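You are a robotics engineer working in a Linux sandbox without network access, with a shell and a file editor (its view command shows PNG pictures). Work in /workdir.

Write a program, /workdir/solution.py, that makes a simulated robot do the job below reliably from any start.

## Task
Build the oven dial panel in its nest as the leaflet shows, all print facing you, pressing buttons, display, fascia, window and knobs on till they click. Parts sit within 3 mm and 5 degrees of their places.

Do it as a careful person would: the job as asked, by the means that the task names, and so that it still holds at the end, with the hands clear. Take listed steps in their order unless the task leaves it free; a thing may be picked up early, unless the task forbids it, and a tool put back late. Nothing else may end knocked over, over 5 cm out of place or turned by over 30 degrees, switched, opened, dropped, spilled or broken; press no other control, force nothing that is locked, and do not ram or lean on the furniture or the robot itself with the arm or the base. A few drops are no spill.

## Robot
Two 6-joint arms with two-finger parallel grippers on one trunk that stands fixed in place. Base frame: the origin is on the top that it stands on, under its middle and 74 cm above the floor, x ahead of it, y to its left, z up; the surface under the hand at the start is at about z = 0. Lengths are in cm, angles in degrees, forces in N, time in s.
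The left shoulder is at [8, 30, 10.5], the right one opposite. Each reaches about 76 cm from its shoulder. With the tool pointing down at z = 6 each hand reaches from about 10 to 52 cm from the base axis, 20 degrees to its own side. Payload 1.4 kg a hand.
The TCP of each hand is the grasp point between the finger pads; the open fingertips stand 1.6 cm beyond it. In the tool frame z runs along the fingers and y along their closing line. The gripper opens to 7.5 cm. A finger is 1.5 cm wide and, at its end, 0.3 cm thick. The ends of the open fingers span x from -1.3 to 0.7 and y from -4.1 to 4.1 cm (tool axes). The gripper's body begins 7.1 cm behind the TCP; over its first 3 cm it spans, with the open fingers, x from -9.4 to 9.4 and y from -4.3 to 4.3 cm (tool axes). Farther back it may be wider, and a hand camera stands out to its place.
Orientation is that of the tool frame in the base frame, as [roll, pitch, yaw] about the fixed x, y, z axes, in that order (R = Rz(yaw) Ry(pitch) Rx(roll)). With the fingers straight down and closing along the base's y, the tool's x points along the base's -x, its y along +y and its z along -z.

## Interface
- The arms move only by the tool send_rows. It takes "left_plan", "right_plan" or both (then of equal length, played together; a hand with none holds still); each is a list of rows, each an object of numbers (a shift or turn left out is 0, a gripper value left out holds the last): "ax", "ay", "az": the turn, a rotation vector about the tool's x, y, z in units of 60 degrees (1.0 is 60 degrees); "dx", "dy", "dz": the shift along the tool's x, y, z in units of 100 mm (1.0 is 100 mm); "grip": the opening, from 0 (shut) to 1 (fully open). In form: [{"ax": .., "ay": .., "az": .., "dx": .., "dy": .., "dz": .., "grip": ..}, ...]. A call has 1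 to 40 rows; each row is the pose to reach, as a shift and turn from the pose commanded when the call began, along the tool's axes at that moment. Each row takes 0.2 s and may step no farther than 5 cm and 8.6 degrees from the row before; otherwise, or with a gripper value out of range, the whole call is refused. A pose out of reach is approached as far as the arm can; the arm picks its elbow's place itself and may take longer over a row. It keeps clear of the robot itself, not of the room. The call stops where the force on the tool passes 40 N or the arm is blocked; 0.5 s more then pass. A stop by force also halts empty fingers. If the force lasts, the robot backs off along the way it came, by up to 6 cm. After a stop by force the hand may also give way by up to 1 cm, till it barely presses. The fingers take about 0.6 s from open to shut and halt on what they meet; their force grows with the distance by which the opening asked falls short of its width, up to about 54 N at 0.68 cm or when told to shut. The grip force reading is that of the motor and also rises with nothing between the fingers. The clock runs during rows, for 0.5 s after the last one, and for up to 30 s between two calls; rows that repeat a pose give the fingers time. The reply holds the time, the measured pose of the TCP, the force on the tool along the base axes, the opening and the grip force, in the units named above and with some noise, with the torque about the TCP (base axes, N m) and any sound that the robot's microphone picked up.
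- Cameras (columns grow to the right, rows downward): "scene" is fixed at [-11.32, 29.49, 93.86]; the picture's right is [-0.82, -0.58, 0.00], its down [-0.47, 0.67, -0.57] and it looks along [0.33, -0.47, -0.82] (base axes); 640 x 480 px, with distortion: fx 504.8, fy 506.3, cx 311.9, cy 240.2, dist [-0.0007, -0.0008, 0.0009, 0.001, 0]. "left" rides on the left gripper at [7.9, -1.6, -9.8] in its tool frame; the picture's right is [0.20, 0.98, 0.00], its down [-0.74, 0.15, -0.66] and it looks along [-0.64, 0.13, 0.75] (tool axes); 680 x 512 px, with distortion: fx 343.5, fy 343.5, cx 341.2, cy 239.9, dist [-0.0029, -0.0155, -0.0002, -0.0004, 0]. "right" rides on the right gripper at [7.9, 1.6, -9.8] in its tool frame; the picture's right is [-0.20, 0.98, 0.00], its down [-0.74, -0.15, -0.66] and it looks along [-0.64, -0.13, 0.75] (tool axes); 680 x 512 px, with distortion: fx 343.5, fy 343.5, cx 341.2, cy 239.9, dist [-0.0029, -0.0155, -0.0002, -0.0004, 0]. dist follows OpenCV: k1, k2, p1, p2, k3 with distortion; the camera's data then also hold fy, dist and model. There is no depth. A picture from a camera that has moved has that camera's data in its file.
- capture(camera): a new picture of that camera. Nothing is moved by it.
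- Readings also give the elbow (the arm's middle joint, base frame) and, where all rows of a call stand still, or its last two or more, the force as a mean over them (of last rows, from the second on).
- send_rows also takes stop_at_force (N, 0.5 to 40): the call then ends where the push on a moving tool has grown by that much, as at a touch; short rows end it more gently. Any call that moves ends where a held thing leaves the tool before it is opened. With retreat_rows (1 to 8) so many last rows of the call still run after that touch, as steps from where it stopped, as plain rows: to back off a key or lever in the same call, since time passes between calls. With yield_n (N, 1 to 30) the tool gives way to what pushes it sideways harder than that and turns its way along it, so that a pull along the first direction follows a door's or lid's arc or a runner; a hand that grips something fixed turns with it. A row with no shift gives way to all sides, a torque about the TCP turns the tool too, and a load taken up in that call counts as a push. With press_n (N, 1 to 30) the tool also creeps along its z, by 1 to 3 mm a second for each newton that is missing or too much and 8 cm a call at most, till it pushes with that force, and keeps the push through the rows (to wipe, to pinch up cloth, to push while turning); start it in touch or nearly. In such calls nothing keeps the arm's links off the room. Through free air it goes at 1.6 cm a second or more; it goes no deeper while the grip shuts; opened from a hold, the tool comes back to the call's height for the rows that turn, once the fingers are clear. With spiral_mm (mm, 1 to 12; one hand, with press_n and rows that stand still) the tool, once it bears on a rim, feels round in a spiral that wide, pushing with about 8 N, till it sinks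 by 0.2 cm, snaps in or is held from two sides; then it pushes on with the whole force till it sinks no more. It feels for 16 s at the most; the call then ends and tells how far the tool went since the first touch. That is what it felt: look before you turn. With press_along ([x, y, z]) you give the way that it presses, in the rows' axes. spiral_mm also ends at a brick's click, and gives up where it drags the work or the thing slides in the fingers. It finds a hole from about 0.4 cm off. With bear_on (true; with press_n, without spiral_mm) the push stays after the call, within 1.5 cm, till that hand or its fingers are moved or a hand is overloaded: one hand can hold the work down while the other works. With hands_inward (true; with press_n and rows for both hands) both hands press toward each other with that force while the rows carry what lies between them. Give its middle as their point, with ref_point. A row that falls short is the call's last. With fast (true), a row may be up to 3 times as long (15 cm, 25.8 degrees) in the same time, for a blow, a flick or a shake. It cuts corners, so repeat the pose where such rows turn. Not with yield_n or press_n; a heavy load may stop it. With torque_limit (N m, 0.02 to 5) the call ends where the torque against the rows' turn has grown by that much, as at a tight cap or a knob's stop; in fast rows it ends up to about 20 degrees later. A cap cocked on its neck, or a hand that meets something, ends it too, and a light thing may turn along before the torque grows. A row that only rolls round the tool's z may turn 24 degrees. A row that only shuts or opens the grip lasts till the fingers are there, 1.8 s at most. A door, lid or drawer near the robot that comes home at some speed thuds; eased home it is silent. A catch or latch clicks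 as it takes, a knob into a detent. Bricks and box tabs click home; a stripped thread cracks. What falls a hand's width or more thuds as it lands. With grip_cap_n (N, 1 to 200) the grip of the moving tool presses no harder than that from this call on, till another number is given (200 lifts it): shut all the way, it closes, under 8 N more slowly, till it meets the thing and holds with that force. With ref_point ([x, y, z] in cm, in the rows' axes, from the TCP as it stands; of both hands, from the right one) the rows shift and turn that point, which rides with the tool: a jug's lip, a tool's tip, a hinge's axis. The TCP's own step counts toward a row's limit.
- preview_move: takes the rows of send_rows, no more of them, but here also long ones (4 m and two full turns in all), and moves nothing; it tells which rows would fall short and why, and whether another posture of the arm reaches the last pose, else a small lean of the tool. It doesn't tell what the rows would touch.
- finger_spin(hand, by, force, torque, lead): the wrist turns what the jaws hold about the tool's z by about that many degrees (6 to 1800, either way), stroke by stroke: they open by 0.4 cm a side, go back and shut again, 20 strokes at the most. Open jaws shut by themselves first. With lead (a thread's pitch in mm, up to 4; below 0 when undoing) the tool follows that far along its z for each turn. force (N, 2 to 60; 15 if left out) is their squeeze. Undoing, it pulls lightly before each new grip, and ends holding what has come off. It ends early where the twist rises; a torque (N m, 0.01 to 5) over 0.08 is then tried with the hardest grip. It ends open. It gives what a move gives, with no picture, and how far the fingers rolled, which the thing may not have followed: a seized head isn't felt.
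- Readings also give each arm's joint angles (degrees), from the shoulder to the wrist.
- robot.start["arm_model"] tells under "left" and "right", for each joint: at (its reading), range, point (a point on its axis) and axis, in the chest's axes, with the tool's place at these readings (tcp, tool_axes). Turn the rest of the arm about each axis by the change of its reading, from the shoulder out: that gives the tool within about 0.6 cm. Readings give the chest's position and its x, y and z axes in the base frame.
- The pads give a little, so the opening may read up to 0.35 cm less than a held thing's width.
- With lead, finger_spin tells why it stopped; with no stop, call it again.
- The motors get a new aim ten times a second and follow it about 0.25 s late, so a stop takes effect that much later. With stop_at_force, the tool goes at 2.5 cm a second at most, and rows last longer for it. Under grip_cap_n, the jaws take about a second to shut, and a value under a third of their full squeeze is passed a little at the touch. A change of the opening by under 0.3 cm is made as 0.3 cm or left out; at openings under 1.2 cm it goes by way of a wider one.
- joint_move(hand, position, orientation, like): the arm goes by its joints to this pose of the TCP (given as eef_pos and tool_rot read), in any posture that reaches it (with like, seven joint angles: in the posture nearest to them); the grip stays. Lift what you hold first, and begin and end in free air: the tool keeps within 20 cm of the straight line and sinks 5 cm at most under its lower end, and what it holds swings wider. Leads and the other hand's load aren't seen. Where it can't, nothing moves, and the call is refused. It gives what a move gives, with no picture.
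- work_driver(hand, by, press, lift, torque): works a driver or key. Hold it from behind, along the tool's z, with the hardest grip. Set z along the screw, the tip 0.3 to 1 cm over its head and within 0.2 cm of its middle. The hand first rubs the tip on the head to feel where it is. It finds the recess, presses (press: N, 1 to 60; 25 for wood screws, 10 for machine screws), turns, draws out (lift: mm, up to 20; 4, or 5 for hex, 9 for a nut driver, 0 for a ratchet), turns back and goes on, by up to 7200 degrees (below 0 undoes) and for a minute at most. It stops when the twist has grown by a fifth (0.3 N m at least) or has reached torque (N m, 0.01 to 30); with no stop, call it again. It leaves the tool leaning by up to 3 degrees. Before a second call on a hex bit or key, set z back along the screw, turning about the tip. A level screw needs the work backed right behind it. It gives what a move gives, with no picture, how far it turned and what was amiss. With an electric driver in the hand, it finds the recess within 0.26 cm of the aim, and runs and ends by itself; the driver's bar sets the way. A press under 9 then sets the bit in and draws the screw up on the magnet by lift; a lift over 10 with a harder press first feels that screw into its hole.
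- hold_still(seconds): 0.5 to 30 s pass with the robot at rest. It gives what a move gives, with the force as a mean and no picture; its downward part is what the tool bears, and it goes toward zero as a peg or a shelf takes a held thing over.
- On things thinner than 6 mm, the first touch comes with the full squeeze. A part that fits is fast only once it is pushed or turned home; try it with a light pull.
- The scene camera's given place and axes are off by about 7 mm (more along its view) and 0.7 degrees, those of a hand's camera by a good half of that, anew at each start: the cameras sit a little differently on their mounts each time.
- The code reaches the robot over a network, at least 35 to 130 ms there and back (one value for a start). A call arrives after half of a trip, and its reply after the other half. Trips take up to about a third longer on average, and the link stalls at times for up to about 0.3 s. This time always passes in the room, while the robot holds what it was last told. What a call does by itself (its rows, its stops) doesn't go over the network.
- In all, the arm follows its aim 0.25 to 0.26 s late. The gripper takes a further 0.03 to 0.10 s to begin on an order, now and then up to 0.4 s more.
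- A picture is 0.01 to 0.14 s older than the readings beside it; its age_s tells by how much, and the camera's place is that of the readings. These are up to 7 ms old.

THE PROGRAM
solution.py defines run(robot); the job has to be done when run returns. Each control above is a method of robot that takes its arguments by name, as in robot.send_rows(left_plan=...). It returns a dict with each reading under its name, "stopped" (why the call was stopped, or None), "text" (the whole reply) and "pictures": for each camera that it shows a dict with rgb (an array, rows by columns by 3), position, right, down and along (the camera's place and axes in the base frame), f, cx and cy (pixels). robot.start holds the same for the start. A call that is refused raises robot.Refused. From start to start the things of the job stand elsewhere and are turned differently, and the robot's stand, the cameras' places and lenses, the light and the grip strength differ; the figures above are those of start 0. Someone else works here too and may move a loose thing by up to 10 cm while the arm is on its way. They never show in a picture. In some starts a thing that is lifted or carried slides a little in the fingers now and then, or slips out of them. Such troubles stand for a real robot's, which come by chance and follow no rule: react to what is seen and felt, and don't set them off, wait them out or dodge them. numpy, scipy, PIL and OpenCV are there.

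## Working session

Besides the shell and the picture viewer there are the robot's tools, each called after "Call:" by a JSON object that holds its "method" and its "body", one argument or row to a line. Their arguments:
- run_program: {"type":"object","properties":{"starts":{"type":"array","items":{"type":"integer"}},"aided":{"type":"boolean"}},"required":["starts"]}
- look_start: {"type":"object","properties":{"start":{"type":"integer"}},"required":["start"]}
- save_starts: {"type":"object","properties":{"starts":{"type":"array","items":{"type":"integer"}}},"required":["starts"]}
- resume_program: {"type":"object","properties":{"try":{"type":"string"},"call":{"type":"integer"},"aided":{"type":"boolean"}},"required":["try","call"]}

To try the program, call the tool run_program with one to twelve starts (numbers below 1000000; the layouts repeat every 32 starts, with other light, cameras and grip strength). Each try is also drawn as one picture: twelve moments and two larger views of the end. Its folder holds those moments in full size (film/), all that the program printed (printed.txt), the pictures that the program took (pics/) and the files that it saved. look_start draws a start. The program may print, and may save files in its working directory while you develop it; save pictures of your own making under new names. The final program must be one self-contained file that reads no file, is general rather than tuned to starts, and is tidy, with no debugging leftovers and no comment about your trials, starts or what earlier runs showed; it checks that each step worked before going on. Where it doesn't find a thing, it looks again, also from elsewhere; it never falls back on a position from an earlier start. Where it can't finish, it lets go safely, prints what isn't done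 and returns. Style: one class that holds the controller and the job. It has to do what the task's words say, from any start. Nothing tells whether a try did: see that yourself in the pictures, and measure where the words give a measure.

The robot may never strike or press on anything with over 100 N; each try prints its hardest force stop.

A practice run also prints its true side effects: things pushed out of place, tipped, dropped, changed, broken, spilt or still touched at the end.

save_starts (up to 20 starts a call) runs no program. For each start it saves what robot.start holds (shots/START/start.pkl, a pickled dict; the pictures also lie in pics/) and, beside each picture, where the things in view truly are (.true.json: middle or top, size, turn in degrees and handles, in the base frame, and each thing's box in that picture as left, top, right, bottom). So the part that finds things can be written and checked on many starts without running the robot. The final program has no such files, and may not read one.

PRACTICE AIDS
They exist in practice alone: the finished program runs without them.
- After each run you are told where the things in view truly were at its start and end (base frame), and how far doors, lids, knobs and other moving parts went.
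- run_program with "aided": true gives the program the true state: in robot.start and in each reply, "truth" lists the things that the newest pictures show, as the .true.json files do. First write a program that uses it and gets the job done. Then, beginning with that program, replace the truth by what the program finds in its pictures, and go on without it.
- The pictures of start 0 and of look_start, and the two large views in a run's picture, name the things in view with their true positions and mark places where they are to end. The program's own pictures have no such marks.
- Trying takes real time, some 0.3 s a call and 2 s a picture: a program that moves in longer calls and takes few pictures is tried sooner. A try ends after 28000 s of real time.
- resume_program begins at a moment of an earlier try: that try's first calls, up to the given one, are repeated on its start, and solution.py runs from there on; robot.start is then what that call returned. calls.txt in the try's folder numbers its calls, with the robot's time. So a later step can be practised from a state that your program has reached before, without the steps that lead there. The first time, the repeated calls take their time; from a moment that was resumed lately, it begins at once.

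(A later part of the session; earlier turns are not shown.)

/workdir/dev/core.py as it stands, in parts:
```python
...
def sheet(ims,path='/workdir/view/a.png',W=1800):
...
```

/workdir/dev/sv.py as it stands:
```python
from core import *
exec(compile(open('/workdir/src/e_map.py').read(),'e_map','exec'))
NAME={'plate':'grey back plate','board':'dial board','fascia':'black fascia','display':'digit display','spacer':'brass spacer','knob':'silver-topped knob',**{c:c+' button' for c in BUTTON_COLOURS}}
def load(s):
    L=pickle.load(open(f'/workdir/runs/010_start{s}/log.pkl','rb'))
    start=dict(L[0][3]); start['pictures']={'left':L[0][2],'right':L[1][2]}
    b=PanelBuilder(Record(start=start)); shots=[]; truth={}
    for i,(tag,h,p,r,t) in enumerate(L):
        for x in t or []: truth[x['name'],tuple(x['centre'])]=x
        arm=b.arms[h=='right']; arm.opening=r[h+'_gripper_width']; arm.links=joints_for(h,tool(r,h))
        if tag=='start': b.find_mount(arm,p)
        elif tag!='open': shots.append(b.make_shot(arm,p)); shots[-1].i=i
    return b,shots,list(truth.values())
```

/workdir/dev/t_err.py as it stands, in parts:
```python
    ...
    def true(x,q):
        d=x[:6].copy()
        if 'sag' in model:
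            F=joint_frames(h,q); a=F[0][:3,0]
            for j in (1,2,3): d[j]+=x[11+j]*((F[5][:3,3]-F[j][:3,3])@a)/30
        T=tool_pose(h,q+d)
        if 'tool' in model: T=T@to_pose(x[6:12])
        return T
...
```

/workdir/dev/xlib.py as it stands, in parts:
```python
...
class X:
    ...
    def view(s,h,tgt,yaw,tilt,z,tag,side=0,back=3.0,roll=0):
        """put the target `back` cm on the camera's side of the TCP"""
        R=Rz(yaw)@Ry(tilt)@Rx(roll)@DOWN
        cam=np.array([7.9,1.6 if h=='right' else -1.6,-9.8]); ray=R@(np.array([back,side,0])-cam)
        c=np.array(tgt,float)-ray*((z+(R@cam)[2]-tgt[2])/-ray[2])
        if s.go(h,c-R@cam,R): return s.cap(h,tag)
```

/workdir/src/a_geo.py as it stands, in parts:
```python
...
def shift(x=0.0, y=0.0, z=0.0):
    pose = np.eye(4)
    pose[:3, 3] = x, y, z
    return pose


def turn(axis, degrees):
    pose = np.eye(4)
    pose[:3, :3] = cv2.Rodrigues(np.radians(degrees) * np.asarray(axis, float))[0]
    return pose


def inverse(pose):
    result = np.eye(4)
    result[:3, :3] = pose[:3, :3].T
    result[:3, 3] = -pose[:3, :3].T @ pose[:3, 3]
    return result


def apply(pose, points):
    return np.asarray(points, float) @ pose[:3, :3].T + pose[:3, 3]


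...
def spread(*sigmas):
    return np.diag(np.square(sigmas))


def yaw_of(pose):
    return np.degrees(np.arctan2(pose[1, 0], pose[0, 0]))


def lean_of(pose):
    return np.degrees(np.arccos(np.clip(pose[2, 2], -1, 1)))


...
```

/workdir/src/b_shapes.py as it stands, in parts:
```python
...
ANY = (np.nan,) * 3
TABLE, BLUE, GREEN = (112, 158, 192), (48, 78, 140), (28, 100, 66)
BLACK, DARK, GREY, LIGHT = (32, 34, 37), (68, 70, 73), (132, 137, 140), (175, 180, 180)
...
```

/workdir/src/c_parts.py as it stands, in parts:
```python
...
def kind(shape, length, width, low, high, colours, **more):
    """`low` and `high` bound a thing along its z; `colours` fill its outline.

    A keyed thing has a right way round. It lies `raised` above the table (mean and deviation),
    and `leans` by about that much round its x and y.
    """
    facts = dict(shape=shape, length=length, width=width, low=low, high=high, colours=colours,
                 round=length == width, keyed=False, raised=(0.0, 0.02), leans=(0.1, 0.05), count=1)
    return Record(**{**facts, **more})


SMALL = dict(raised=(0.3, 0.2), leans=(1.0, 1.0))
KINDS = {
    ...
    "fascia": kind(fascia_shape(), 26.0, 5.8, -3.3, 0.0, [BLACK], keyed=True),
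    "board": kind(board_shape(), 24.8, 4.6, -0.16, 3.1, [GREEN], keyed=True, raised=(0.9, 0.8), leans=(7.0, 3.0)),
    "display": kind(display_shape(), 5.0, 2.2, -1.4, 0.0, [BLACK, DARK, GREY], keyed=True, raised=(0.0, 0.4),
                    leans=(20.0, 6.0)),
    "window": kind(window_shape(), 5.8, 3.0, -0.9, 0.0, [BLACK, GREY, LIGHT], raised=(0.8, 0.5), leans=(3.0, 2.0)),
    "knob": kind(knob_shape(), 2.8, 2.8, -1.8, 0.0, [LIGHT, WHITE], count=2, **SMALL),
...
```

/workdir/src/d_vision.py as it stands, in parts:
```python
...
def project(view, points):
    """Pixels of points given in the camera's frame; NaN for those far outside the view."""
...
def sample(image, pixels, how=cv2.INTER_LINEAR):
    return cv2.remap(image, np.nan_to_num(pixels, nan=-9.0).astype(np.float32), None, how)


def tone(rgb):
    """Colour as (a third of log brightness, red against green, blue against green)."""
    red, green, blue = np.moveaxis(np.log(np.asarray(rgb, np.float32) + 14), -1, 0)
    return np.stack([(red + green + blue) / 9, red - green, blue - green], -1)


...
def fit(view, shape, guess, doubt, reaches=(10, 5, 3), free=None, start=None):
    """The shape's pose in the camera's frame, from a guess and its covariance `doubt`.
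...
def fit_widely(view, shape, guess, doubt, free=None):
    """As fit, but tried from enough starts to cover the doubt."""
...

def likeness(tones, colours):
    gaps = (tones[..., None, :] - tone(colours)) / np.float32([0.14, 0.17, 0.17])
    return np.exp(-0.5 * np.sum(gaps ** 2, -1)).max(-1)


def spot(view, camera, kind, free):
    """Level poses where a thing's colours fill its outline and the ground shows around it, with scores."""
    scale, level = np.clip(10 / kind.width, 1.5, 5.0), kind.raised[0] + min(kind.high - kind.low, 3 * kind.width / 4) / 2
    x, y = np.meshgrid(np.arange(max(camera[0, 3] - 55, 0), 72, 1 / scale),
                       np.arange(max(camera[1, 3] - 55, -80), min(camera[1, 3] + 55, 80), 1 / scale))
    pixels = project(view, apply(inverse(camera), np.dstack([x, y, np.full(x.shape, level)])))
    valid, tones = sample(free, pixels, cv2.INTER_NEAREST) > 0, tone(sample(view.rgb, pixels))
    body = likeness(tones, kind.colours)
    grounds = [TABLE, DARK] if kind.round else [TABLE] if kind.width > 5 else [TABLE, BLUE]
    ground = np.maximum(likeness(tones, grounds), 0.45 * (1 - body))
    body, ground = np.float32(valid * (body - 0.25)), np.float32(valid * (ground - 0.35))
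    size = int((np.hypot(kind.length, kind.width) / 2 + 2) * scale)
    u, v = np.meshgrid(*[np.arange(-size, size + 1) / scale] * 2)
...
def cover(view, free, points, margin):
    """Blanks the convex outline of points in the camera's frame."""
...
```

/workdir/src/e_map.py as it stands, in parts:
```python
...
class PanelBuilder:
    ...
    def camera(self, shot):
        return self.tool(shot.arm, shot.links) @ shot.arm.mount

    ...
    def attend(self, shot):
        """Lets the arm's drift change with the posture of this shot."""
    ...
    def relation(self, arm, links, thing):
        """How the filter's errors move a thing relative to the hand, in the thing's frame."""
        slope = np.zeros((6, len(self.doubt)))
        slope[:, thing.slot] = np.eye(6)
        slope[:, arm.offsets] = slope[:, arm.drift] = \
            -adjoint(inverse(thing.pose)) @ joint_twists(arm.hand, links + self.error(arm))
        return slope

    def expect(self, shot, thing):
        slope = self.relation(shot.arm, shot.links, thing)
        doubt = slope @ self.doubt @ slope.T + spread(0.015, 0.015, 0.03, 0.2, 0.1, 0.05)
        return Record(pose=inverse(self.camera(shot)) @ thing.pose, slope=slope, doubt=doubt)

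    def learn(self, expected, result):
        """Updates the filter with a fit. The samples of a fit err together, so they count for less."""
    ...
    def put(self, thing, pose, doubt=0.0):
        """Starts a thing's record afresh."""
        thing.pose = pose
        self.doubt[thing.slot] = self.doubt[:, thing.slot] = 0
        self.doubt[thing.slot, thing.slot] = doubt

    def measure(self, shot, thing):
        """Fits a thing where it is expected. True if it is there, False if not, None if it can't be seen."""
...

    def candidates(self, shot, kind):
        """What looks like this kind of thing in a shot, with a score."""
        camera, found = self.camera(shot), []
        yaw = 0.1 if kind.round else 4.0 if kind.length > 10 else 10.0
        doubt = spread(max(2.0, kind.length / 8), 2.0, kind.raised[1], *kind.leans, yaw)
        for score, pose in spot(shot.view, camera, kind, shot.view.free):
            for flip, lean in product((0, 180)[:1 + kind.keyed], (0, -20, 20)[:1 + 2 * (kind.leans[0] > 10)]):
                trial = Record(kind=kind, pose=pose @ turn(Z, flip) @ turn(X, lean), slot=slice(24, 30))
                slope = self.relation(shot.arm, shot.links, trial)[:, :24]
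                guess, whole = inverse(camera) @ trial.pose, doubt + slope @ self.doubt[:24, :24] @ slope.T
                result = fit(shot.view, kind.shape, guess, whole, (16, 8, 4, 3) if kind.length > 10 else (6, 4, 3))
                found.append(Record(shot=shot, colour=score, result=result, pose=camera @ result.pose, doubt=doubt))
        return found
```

```bash
cd /workdir/dev && cat > t_a.py <<'E'
from sv import *
import json
P={}
for s in range(32):
    T={}
    for c in ('scene','left','right'):
        for t in json.load(open(f'../shots/{s}/pics/000_{c}.true.json'))['things']: T[t['name'],tuple(t['centre'])]=t
    for t in T.values(): P.setdefault(t['name'].split()[-1],[]).append(t['centre'][:2])
for k,v in P.items(): v=np.array(v); print(k,len(v),v.min(0),v.max(0))
print(sorted(map(tuple,P['fascia']),key=lambda p:p[1])[:6]); print(sorted(map(tuple,P['plate']),key=lambda p:-p[1])[:4])
for s in (2,7,11,14,16,24,26,29):
    b,shots,truth=load(s); out=[]
    for name,z in (('board',None),('plate',.3),('fascia',3.3)):
        t=[t for t in truth if t['name']==NAME[name]]
        if not t: continue
        t=t[0]; W=shift(*t['centre'][:2],z or t['centre'][2]-1.5)@turn(Z,t['yaw']); C=[]
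        for sh in shots:
            pts=apply(W,[(x,y,0) for x in np.linspace(-8,8,20) for y in (-1,0,1)]); px=project(sh.view,apply(inverse(b.camera(sh)),pts))[None]
            ok=sample(sh.view.free,px,cv2.INTER_NEAREST)[0]>0
            if ok.sum()>30: C.append(np.median(sample(sh.view.rgb,px)[0][ok],0).astype(int).tolist())
        out.append((name,C[:3]))
    print(s,out)
E
python t_a.py
```

```text
plate 32 [10.3 -4.4] [27.7 62. ]
board 32 [ 17.6 -20.2] [50.3 68. ]
spacer 128 [ 14.2 -62.8] [33.9 11.4]
button 190 [  9.6 -69. ] [28.7  6. ]
knob 63 [ 17.  -70.5] [33.2 -3.5]
display 28 [  9.8 -19.5] [62.8 62.6]
fascia 32 [ 16.6 -78.3] [53.1 -1.6]
window 6 [40.   7.5] [43.4 55. ]
rest 1 [38.2 45.5] [38.2 45.5]
[(16.6, -78.3), (45.3, -66.9), (46.3, -66.1), (35.7, -61.9), (53.1, -60.3), (40.8, -56.6)]
[(19.4, 62.0), (16.2, 60.3), (27.7, 60.1), (16.8, 58.5)]
2 [('board', [[31, 83, 60], [59, 100, 87]]), ('plate', [[128, 138, 144], [152, 162, 168], [120, 131, 138]]), ('fascia', [[40, 46, 49], [43, 50, 54], [47, 63, 72]])]
7 [('board', [[39, 105, 80], [42, 101, 80], [40, 79, 62]]), ('plate', [[122, 132, 138], [144, 152, 158], [134, 137, 145]]), ('fascia', [[40, 47, 52], [45, 51, 55]])]
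11 [('board', [[168, 177, 182], [111, 150, 161], [63, 98, 81]]), ('plate', [[136, 145, 152], [111, 131, 139]]), ('fascia', [[105, 149, 182], [45, 49, 56]])]
14 [('board', [[94, 130, 119], [45, 91, 74], [71, 114, 98]]), ('plate', [[92, 126, 142], [125, 134, 143], [129, 128, 135]]), ('fascia', [[31, 45, 59], [46, 63, 55]])]
16 [('board', [[29, 75, 60], [52, 98, 75], [112, 158, 191]]), ('plate', [[132, 142, 149], [140, 150, 158], [122, 143, 152]]), ('fascia', [[42, 49, 53]])]
24 [('board', [[45, 89, 69], [42, 90, 72], [86, 120, 107]]), ('plate', [[135, 146, 154], [127, 137, 144]]), ('fascia', [[46, 51, 55], [23, 34, 42]])]
26 [('board', [[51, 84, 148], [26, 86, 65], [66, 110, 114]]), ('plate', [[112, 125, 134], [146, 160, 167], [110, 130, 145]]), ('fascia', [[40, 45, 48], [111, 151, 182]])]
29 [('board', [[24, 78, 59], [41, 99, 76], [57, 105, 83]]), ('plate', [[103, 142, 174], [120, 129, 135], [139, 150, 157]]), ('fascia', [[38, 41, 43], [116, 166, 201]])]
```

```bash
cd /workdir && python - <<'E'
s=open('src/b_shapes.py').read()
s=s.replace("(28, 100, 66)","(36, 92, 70)")
open('src/b_shapes.py','w').write(s)
s=open('src/c_parts.py').read()
s=s.replace("3.1, [GREEN], keyed","3.1, [GREEN, (70, 112, 95)], keyed")
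open('src/c_parts.py','w').write(s)
s=open('src/d_vision.py').read()
s=s.replace("55, -80), min(camera[1, 3] + 55, 80)","55, -95), min(camera[1, 3] + 55, 95)")
s=s.replace('''def likeness(''','''def box_corners(kind, margin=0.0):
    x, y = kind.length / 2 + margin, kind.width / 2 + margin
    return np.array(list(product((-x, x), (-y, y), (kind.low, kind.high))))


def likeness(''')
open('src/d_vision.py','w').write(s)
s=open('src/e_map.py').read()
a=s.index('    def candidates(')
s=s[:a]+'''    def seek(self, shot, thing, pose, wide):
        """Fits a thing within about `wide` of a pose, either way round. The filter stays as it is."""
        kind, best = thing.kind, None
        yaw = 0.1 if kind.round else 4.0 if kind.length > 10 else 10.0
        doubt = spread(wide * (1.5 if kind.length > 10 else 1.0), wide, kind.raised[1], *kind.leans, yaw)
        for flip in (0, 180)[:1 + kind.keyed]:
            trial = Record(pose=pose @ turn(Z, flip), slot=thing.slot)
            slope = self.relation(shot.arm, shot.links, trial)[:, :24]
            whole = slope @ self.doubt[:24, :24] @ slope.T
            whole[:2], whole[:, :2] = 0, 0
            trial.result = fit_widely(shot.view, kind.shape, inverse(self.camera(shot)) @ trial.pose, whole + doubt)
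            if best is None or trial.result.count > best.result.count:
                best = trial
        return Record(shot=shot, pose=best.pose, doubt=doubt, result=best.result)

    def accept(self, thing, sighting):
        """Enters a sighting as the thing's new place."""
        seen = self.camera(sighting.shot) @ sighting.result.pose
        away = seen[:3, 3] - sighting.pose[:3, 3]
        pose = shift(*away[:2]) @ sighting.pose @ turn(Z, yaw_of(inverse(sighting.pose) @ seen))
        self.put(thing, pose, sighting.doubt)
        expected = self.expect(sighting.shot, thing)
        self.learn(expected, fit(sighting.shot.view, thing.kind.shape, expected.pose, expected.doubt, (4, 3),
                                 start=sighting.result.pose))

    def unclaimed(self, shot, kind):
        """The free pixels of a shot, less the known things that a thing of this kind doesn't lie on."""
        free, eye = shot.view.free.copy(), inverse(self.camera(shot))
        for other in self.things:
            if other.pose is not None and other.name not in kind.lies_on:
                corners = apply(eye @ other.pose, box_corners(other.kind, -0.1))
                if corners[:, 2].min() > 1:
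                    cover(shot.view, free, corners, 0)
        return free

    def find(self, thing, shots):
        """Searches shots for a thing whose place is unknown."""
        kind, best, best_score = thing.kind, None, 0.0
        spots = [(colour, pose, shot) for shot in shots
                 for colour, pose in spot(shot.view, self.camera(shot), kind, self.unclaimed(shot, kind))]
        for colour, pose, shot in sorted(spots, key=lambda s: -s[0])[:6]:
            if colour > best_score:
                sighting = self.seek(shot, thing, pose, 0.3 + kind.length / 20)
                sighting.colour = colour
                if colour * sighting.result.share > best_score:
                    best, best_score = sighting, colour * sighting.result.share
        thing.best = best
        if best_score > 0.2:
            self.attend(best.shot)
            self.accept(thing, best)
            for shot in shots:
                if shot is not best.shot:
                    self.attend(shot)
                    self.measure(shot, thing)
'''
open('src/e_map.py','w').write(s)
s=open('src/c_parts.py').read()
s=s.replace("leans=(0.1, 0.05), count=1)","leans=(0.1, 0.05), count=1, lies_on=())")
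s=s.replace("SMALL = dict(raised=(0.3, 0.2), leans=(1.0, 1.0))","SMALL = dict(raised=(0.3, 0.2), leans=(1.0, 1.0), lies_on=GROUND)")
s=s.replace("SMALL = ","GROUND = (\"nest\", \"tray\", \"rest\")\nSMALL = ")
s=s.replace("leans=(7.0, 3.0))","leans=(7.0, 3.0),\n                  lies_on=GROUND + (\"plate\", \"fascia\"))")
s=s.replace("leans=(20.0, 6.0))","leans=(20.0, 6.0), lies_on=GROUND)")
s=s.replace("leans=(3.0, 2.0))","leans=(3.0, 2.0),\n                   lies_on=GROUND)")
open('src/c_parts.py','w').write(s)
E
cat > dev/t_det.py <<'E'
from sv import *
for s in map(int,sys.argv[1].split(',')):
    b,shots,truth=load(s); t0=time.time(); out=[]
    for th in b.things:
        b.find(th,shots)
    for th in b.things:
        T=[t for t in truth if t['name']==NAME.get(th.name)]; k=th.kind
        if th.pose is None: out.append(f'{th.name} MISSING'+(' c%.2f s%.2f'%(th.best.colour,th.best.result.share) if th.best else '')); continue
        c=apply(th.pose,[0,0,(k.low+k.high)/2]); e=''
        if T:
            t=min(T,key=lambda t:np.linalg.norm(c-t['centre'])); e=' e(%.1f %.1f %.1f)'%tuple(c-t['centre'])
            if not k.round: e+=' y%.0f t%.0f/%.0f'%((yaw_of(th.pose)-t['yaw']+180)%360-180,lean_of(th.pose),t['tilt'])
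        else: e=' (%.1f %.1f %.1f %.0f)'%(*th.pose[:3,3],yaw_of(th.pose))
        out.append('%s c%.0f s%.0f%s'%(th.name[:4],th.best.colour*100,th.best.result.share*100,e))
    print(s,'%.0fs'%(time.time()-t0),'; '.join(out))
    pickle.dump((b.doubt,[(a.errors,a.mount) for a in b.arms],[t.pose for t in b.things]),open(f'/tmp/sv{s}.pkl','wb'))
E
cd dev && (python t_det.py 2,7,11,14 & python t_det.py 16,24,26,29 > /tmp/o2; wait; cat /tmp/o2)
```

```text
2 25s nest c77 s88 (28.9 24.7 0.4 -90); tray c72 s89 (24.3 -9.2 0.4 111); rest c70 s80 (36.8 55.0 0.3 88); plat c79 s69 e(0.5 0.2 -0.0) y0 t0/0; fasc c61 s78 e(0.4 -0.0 -0.1) y-1 t0/0; boar c47 s76 e(0.5 0.2 -0.1) y-1 t6/5; disp c79 s56 e(0.4 0.1 -0.0) y1 t20/20; wind c73 s90 (40.4 50.3 1.7 88); knob c74 s65 e(0.2 0.1 -0.1); knob c73 s59 e(0.2 0.1 -0.1); spac c69 s68 e(0.3 0.1 -0.1); spac c67 s62 e(0.2 0.2 -0.1); spac c64 s68 e(0.3 0.2 -0.1); spac c60 s58 e(0.4 0.2 -0.1); red MISSING; orange MISSING c0.25 s0.45; yellow MISSING; whit c88 s74 e(-0.2 0.2 -0.1); blue c44 s78 e(0.0 0.1 -0.1); gree c50 s49 e(0.1 0.6 -0.1)
7 31s nest c61 s76 (28.2 14.5 0.4 91); tray c56 s78 (23.0 -20.0 0.4 91); rest c60 s86 (39.1 45.6 0.3 90); plat c73 s57 e(-0.7 -0.2 -0.0) y1 t0/0; fasc c62 s66 e(0.4 0.5 -0.1) y1 t0/0; boar c37 s67 e(-0.4 -0.0 -0.3) y1 t3/4; disp c71 s65 e(-0.6 0.1 -0.5) y1 t3/4; wind c75 s82 (42.8 41.3 1.7 90); knob c71 s68 e(0.3 0.2 -0.1); knob c80 s60 e(0.3 0.2 -0.1); spac c69 s65 e(0.2 0.1 -0.2); spac c68 s39 e(-0.3 0.5 -0.1); spac c63 s66 e(0.2 0.3 -0.1); spac c53 s61 e(0.2 0.3 -0.1); red MISSING; orange MISSING; yellow MISSING; whit c88 s56 e(-0.2 -0.1 -0.1); blue c55 s78 e(0.1 0.1 -0.1); gree c46 s86 e(-0.0 0.3 -0.1)
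11 28s nest c57 s88 (26.2 26.1 0.4 -87); tray c69 s74 (18.9 -6.4 0.4 63); rest c73 s83 (29.3 54.0 0.3 89); plat c86 s56 e(-3.6 0.7 0.0) y3 t0/0; fasc c57 s77 e(-0.3 2.0 -0.1) y3 t0/0; boar c38 s74 e(-2.8 1.2 -0.4) y2 t1/0; disp c80 s65 e(-3.8 1.8 -0.1) y2 t35/35; wind c74 s90 (33.0 49.4 1.6 89); knob c78 s61 e(0.0 0.6 0.0); knob c77 s60 e(-0.1 0.7 0.0); spac c75 s53 e(-0.8 1.1 -0.1); spac c63 s63 e(-0.9 1.3 -0.1); spac c69 s62 e(-0.5 0.9 -0.1); spac c65 s61 e(-1.4 0.7 -0.1); red MISSING; orange MISSING; yellow MISSING; whit c85 s63 e(-1.1 0.7 -0.0); blue c50 s70 e(-0.4 0.2 -0.1); green MISSING
14 24s nest c77 s87 (27.8 -26.1 0.4 -92); tray c61 s85 (23.1 -57.3 0.4 89); rest c79 s90 (41.3 7.1 0.3 84); plat c68 s63 e(0.6 -0.3 -0.0) y-3 t0/0; fasc c46 s76 e(-2.8 -0.3 -0.1) y-3 t0/0; boar c57 s80 e(1.0 -1.0 -0.0) y-2 t6/5; disp c89 s75 e(-0.3 -0.2 0.1) y-2 t23/20; wind c80 s87 (44.7 2.3 1.8 84); knob c72 s65 e(-2.2 -0.5 -0.1); knob MISSING c0.63 s0.28; spac c59 s70 e(-1.9 -0.6 -0.1); spac c56 s70 e(-2.1 -0.6 -0.1); spac c61 s61 e(-1.8 -0.6 -0.1); spac c63 s47 e(-1.6 -0.4 -0.2); red c29 s81 e(-2.2 -0.3 -0.1); orange MISSING; yell c47 s79 e(-2.5 -0.3 -0.1); whit c88 s81 e(-2.0 -0.3 -0.1); blue c80 s65 e(-2.3 -0.3 -0.1); gree c56 s72 e(-1.8 -0.3 -0.1)
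16 29s nest c73 s86 (27.9 24.2 0.4 -91); tray c62 s87 (19.3 -5.0 0.4 118); rest c64 s88 (39.4 54.2 0.3 89); plat c80 s64 e(-0.0 -0.2 -0.0) y-1 t0/0; fasc c62 s75 e(-1.0 -0.4 -0.1) y-1 t0/0; boar c48 s79 e(-0.3 -0.1 -0.2) y-1 t1/0; disp c77 s75 e(-0.3 -0.5 -0.6) y-2 t7/9; wind c63 s40 (26.4 37.9 1.6 -1); knob c78 s57 e(-1.1 -0.1 -0.1); knob c76 s50 e(-1.2 -0.3 -0.1); spac c74 s57 e(-1.2 -0.0 -0.1); spac c60 s63 e(-1.1 -0.0 -0.1); spac c76 s47 e(-1.5 0.1 -0.1); spac c63 s57 e(-1.1 -0.1 -0.1); red MISSING; orange MISSING; yell c48 s44 e(-1.5 0.5 -0.0); whit c69 s92 e(-2.1 1.0 -0.2); blue c52 s81 e(-1.3 0.1 -0.2); gree c45 s86 e(-1.2 0.2 -0.1)
24 26s nest c75 s87 (28.5 -5.1 0.4 -89); tray c70 s91 (24.9 -40.5 0.4 100); rest c50 s65 (34.2 30.8 0.3 95); plat c60 s73 e(-0.3 0.2 -0.0) y1 t0/0; fasc c63 s68 e(0.9 0.6 -0.1) y1 t0/0; boar c54 s68 e(-0.7 0.4 -0.3) y1 t1/0; disp c84 s63 e(-0.6 0.8 -0.1) y1 t22/20; wind c63 s46 (43.9 -22.5 1.9 -2); knob c85 s59 e(0.8 0.4 -0.1); knob c83 s58 e(0.8 0.3 -0.1); spac c66 s67 e(0.6 0.4 -0.1); spac c57 s63 e(0.5 0.3 -0.1); spac c49 s58 e(0.6 0.3 -0.1); spac c47 s65 e(0.5 0.3 -0.1); red c34 s81 e(0.7 0.2 -0.1); orange MISSING; yell c63 s92 e(0.9 0.4 -0.4); whit c82 s56 e(0.5 -0.7 0.3); blue c82 s67 e(0.7 0.2 -0.1); gree c38 s78 e(0.6 0.2 -0.1)
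26 27s nest c77 s83 (29.5 -14.7 0.4 -88); tray c68 s86 (25.8 -46.5 0.4 83); rest c61 s84 (38.6 15.6 0.3 93); plat c63 s66 e(-0.2 1.0 -0.0) y2 t0/0; fasc c32 s78 e(2.3 1.5 -0.1) y2 t0/0; boar c58 s74 e(-0.4 1.6 -0.3) y2 t13/14; disp c68 s43 e(11.5 13.7 -0.8) y-130 t12/6; wind c63 s41 (33.1 -26.3 1.2 92); knob c72 s69 e(2.0 0.8 -0.1); knob c68 s54 e(2.1 0.9 -0.1); spac c62 s68 e(1.9 0.8 -0.1); spac c53 s63 e(1.6 0.8 -0.1); spac c41 s60 e(1.7 0.8 -0.1); spac c54 s47 e(-4.4 -7.0 -0.1); red c33 s81 e(1.9 0.7 -0.1); orange MISSING; yellow MISSING c0.26 s0.53; whit c87 s70 e(1.8 0.7 -0.1); blue c79 s45 e(2.3 0.8 -0.1); gree c58 s78 e(1.6 0.7 -0.1)
29 25s nest c74 s77 (27.8 -25.3 0.4 -90); tray c77 s75 (19.4 -60.5 0.4 62); rest c78 s86 (37.6 6.2 0.3 96); plat c71 s71 e(-1.0 -0.1 0.0) y0 t0/0; fasc c56 s78 e(-0.2 0.3 -0.1) y1 t0/0; boar c47 s80 e(-0.9 0.2 -0.3) y0 t4/4; disp c78 s70 e(-1.0 0.3 -0.4) y0 t3/7; wind c81 s92 (41.8 2.3 1.8 96); knob c86 s58 e(-0.7 -0.0 -0.1); knob c80 s61 e(-0.7 0.0 -0.1); spac c61 s67 e(-0.7 0.1 -0.1); spac c51 s70 e(-0.7 0.1 -0.1); spac c64 s44 e(-0.4 0.1 -0.1); spac c45 s62 e(-0.6 0.1 -0.1); red MISSING; oran c38 s85 e(-0.8 0.1 -0.2); yellow MISSING; whit c89 s76 e(-0.7 -0.0 -0.1); blue c50 s76 e(-0.6 -0.1 -0.1); gree c56 s67 e(-0.7 0.0 -0.1)
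```

```bash
cd /workdir/dev && cat >> sv.py <<'E'
def restore(s):
    b,shots,truth=load(s); d,A,P=pickle.load(open(f'/tmp/sv{s}.pkl','rb')); b.doubt=d
    for a,(e,m) in zip(b.arms,A): a.errors=e
    for t,p in zip(b.things,P): t.pose=p
    b.by={t.name:t for t in b.things}
    return b,shots,truth
def crop(b,sh,P,r=45,sc=3):
    px=project(sh.view,apply(inverse(b.camera(sh)),P))
    if not np.isfinite(px).all() or not(0<px[0]<680 and 0<px[1]<512) : return None
    im=cv2.getRectSubPix(np.clip(sh.view.rgb,0,255).astype('u1'),(2*r,2*r),tuple(px))[::-1,::-1,::-1]
    return cv2.resize(im,None,fx=sc,fy=sc,interpolation=cv2.INTER_CUBIC)
E
cat > t_a.py <<'E'
from sv import *
ims=[]
for s in (16,24,26):
    b,shots,truth=restore(s)
    for sh in shots:
        im=crop(b,sh,b.by['rest'].pose[:3,3],130,1.2)
        if im is not None: ims.append(cv2.putText(im,f'{s} {sh.i}',(3,15),0,.5,(0,255,255)))
for sh in shots:
    t=[t for t in truth if 'display' in t['name']][0]; im=crop(b,sh,np.array(t['centre'])+[0,1,0],52,3)
    if im is not None: ims.append(im)
sheet(ims,W=1900)
for s in (2,7,11,14,16,24,26,29):
    b,shots,truth=restore(s); w=b.by['white'].pose[:3,3]; tw=[t for t in truth if 'white' in t['name']][0]; out=[]
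    for c in ('red','orange','yellow','green','blue'):
        t=[t for t in truth if c+' b' in t['name']][0]; P=np.array(t['centre'])-tw['centre']+w; C=[]
        for sh in shots:
            px=project(sh.view,apply(inverse(b.camera(sh)),P))
            if np.isfinite(px).all() and sample(sh.view.free,px[None,None],0)[0,0]:
                im=cv2.getRectSubPix(sh.view.rgb,(31,31),tuple(px)); k=tone(im)[...,1:]-tone(DARK)[1:]; m=cv2.blur(np.linalg.norm(k,axis=2),(5,5)); i=np.unravel_index(m.argmax(),m.shape); C.append(cv2.blur(im,(5,5))[i].astype(int).tolist())
        out.append(C[:2])
    print(s,out)
E
python t_a.py
```

```text
2 [[[73, 19, 17], [83, 26, 25]], [[93, 50, 13], [118, 68, 30]], [[77, 70, 12], [121, 109, 34]], [[17, 69, 33], [25, 73, 40]], [[18, 39, 77], [32, 56, 105]]]
7 [[[76, 21, 21], [95, 29, 28]], [[85, 46, 12], [82, 46, 16]], [[118, 109, 29]], [[13, 56, 27], [23, 70, 38]], [[16, 37, 75]]]
11 [[[77, 20, 19], [81, 24, 22]], [[145, 86, 44], [117, 69, 32]], [[99, 92, 22], [192, 180, 60]], [[36, 93, 53], [39, 97, 57]], [[27, 51, 98], [60, 98, 176]]]
14 [[[155, 48, 44], [192, 82, 81]], [[170, 98, 36], [212, 126, 59]], [[188, 173, 45], [134, 123, 42]], [[40, 119, 63], [71, 162, 97]], [[47, 87, 165], [75, 113, 196]]]
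16 [[[86, 22, 20], [121, 43, 42]], [[131, 73, 29]], [[190, 175, 49], [207, 190, 67]], [[15, 63, 29], [18, 68, 33]], [[83, 21, 19], [55, 12, 11]]]
24 [[[154, 47, 43], [182, 64, 61]], [[103, 55, 15], [19, 60, 31]], [[173, 160, 40], [221, 202, 69]], [[42, 129, 68], [20, 71, 35]], [[44, 84, 160], [63, 105, 190]]]
26 [[[145, 43, 40], [187, 73, 72]], [[110, 61, 22], [204, 118, 50]], [[169, 155, 38], [233, 212, 85]], [[14, 61, 30], [26, 79, 43]], [[39, 76, 147], [82, 121, 206]]]
29 [[[173, 57, 53], [87, 25, 22]], [[166, 94, 32], [215, 129, 63]], [[212, 193, 65], [106, 96, 24]], [[41, 123, 64], [79, 172, 105]], [[58, 97, 178], [110, 100, 26]]]
```

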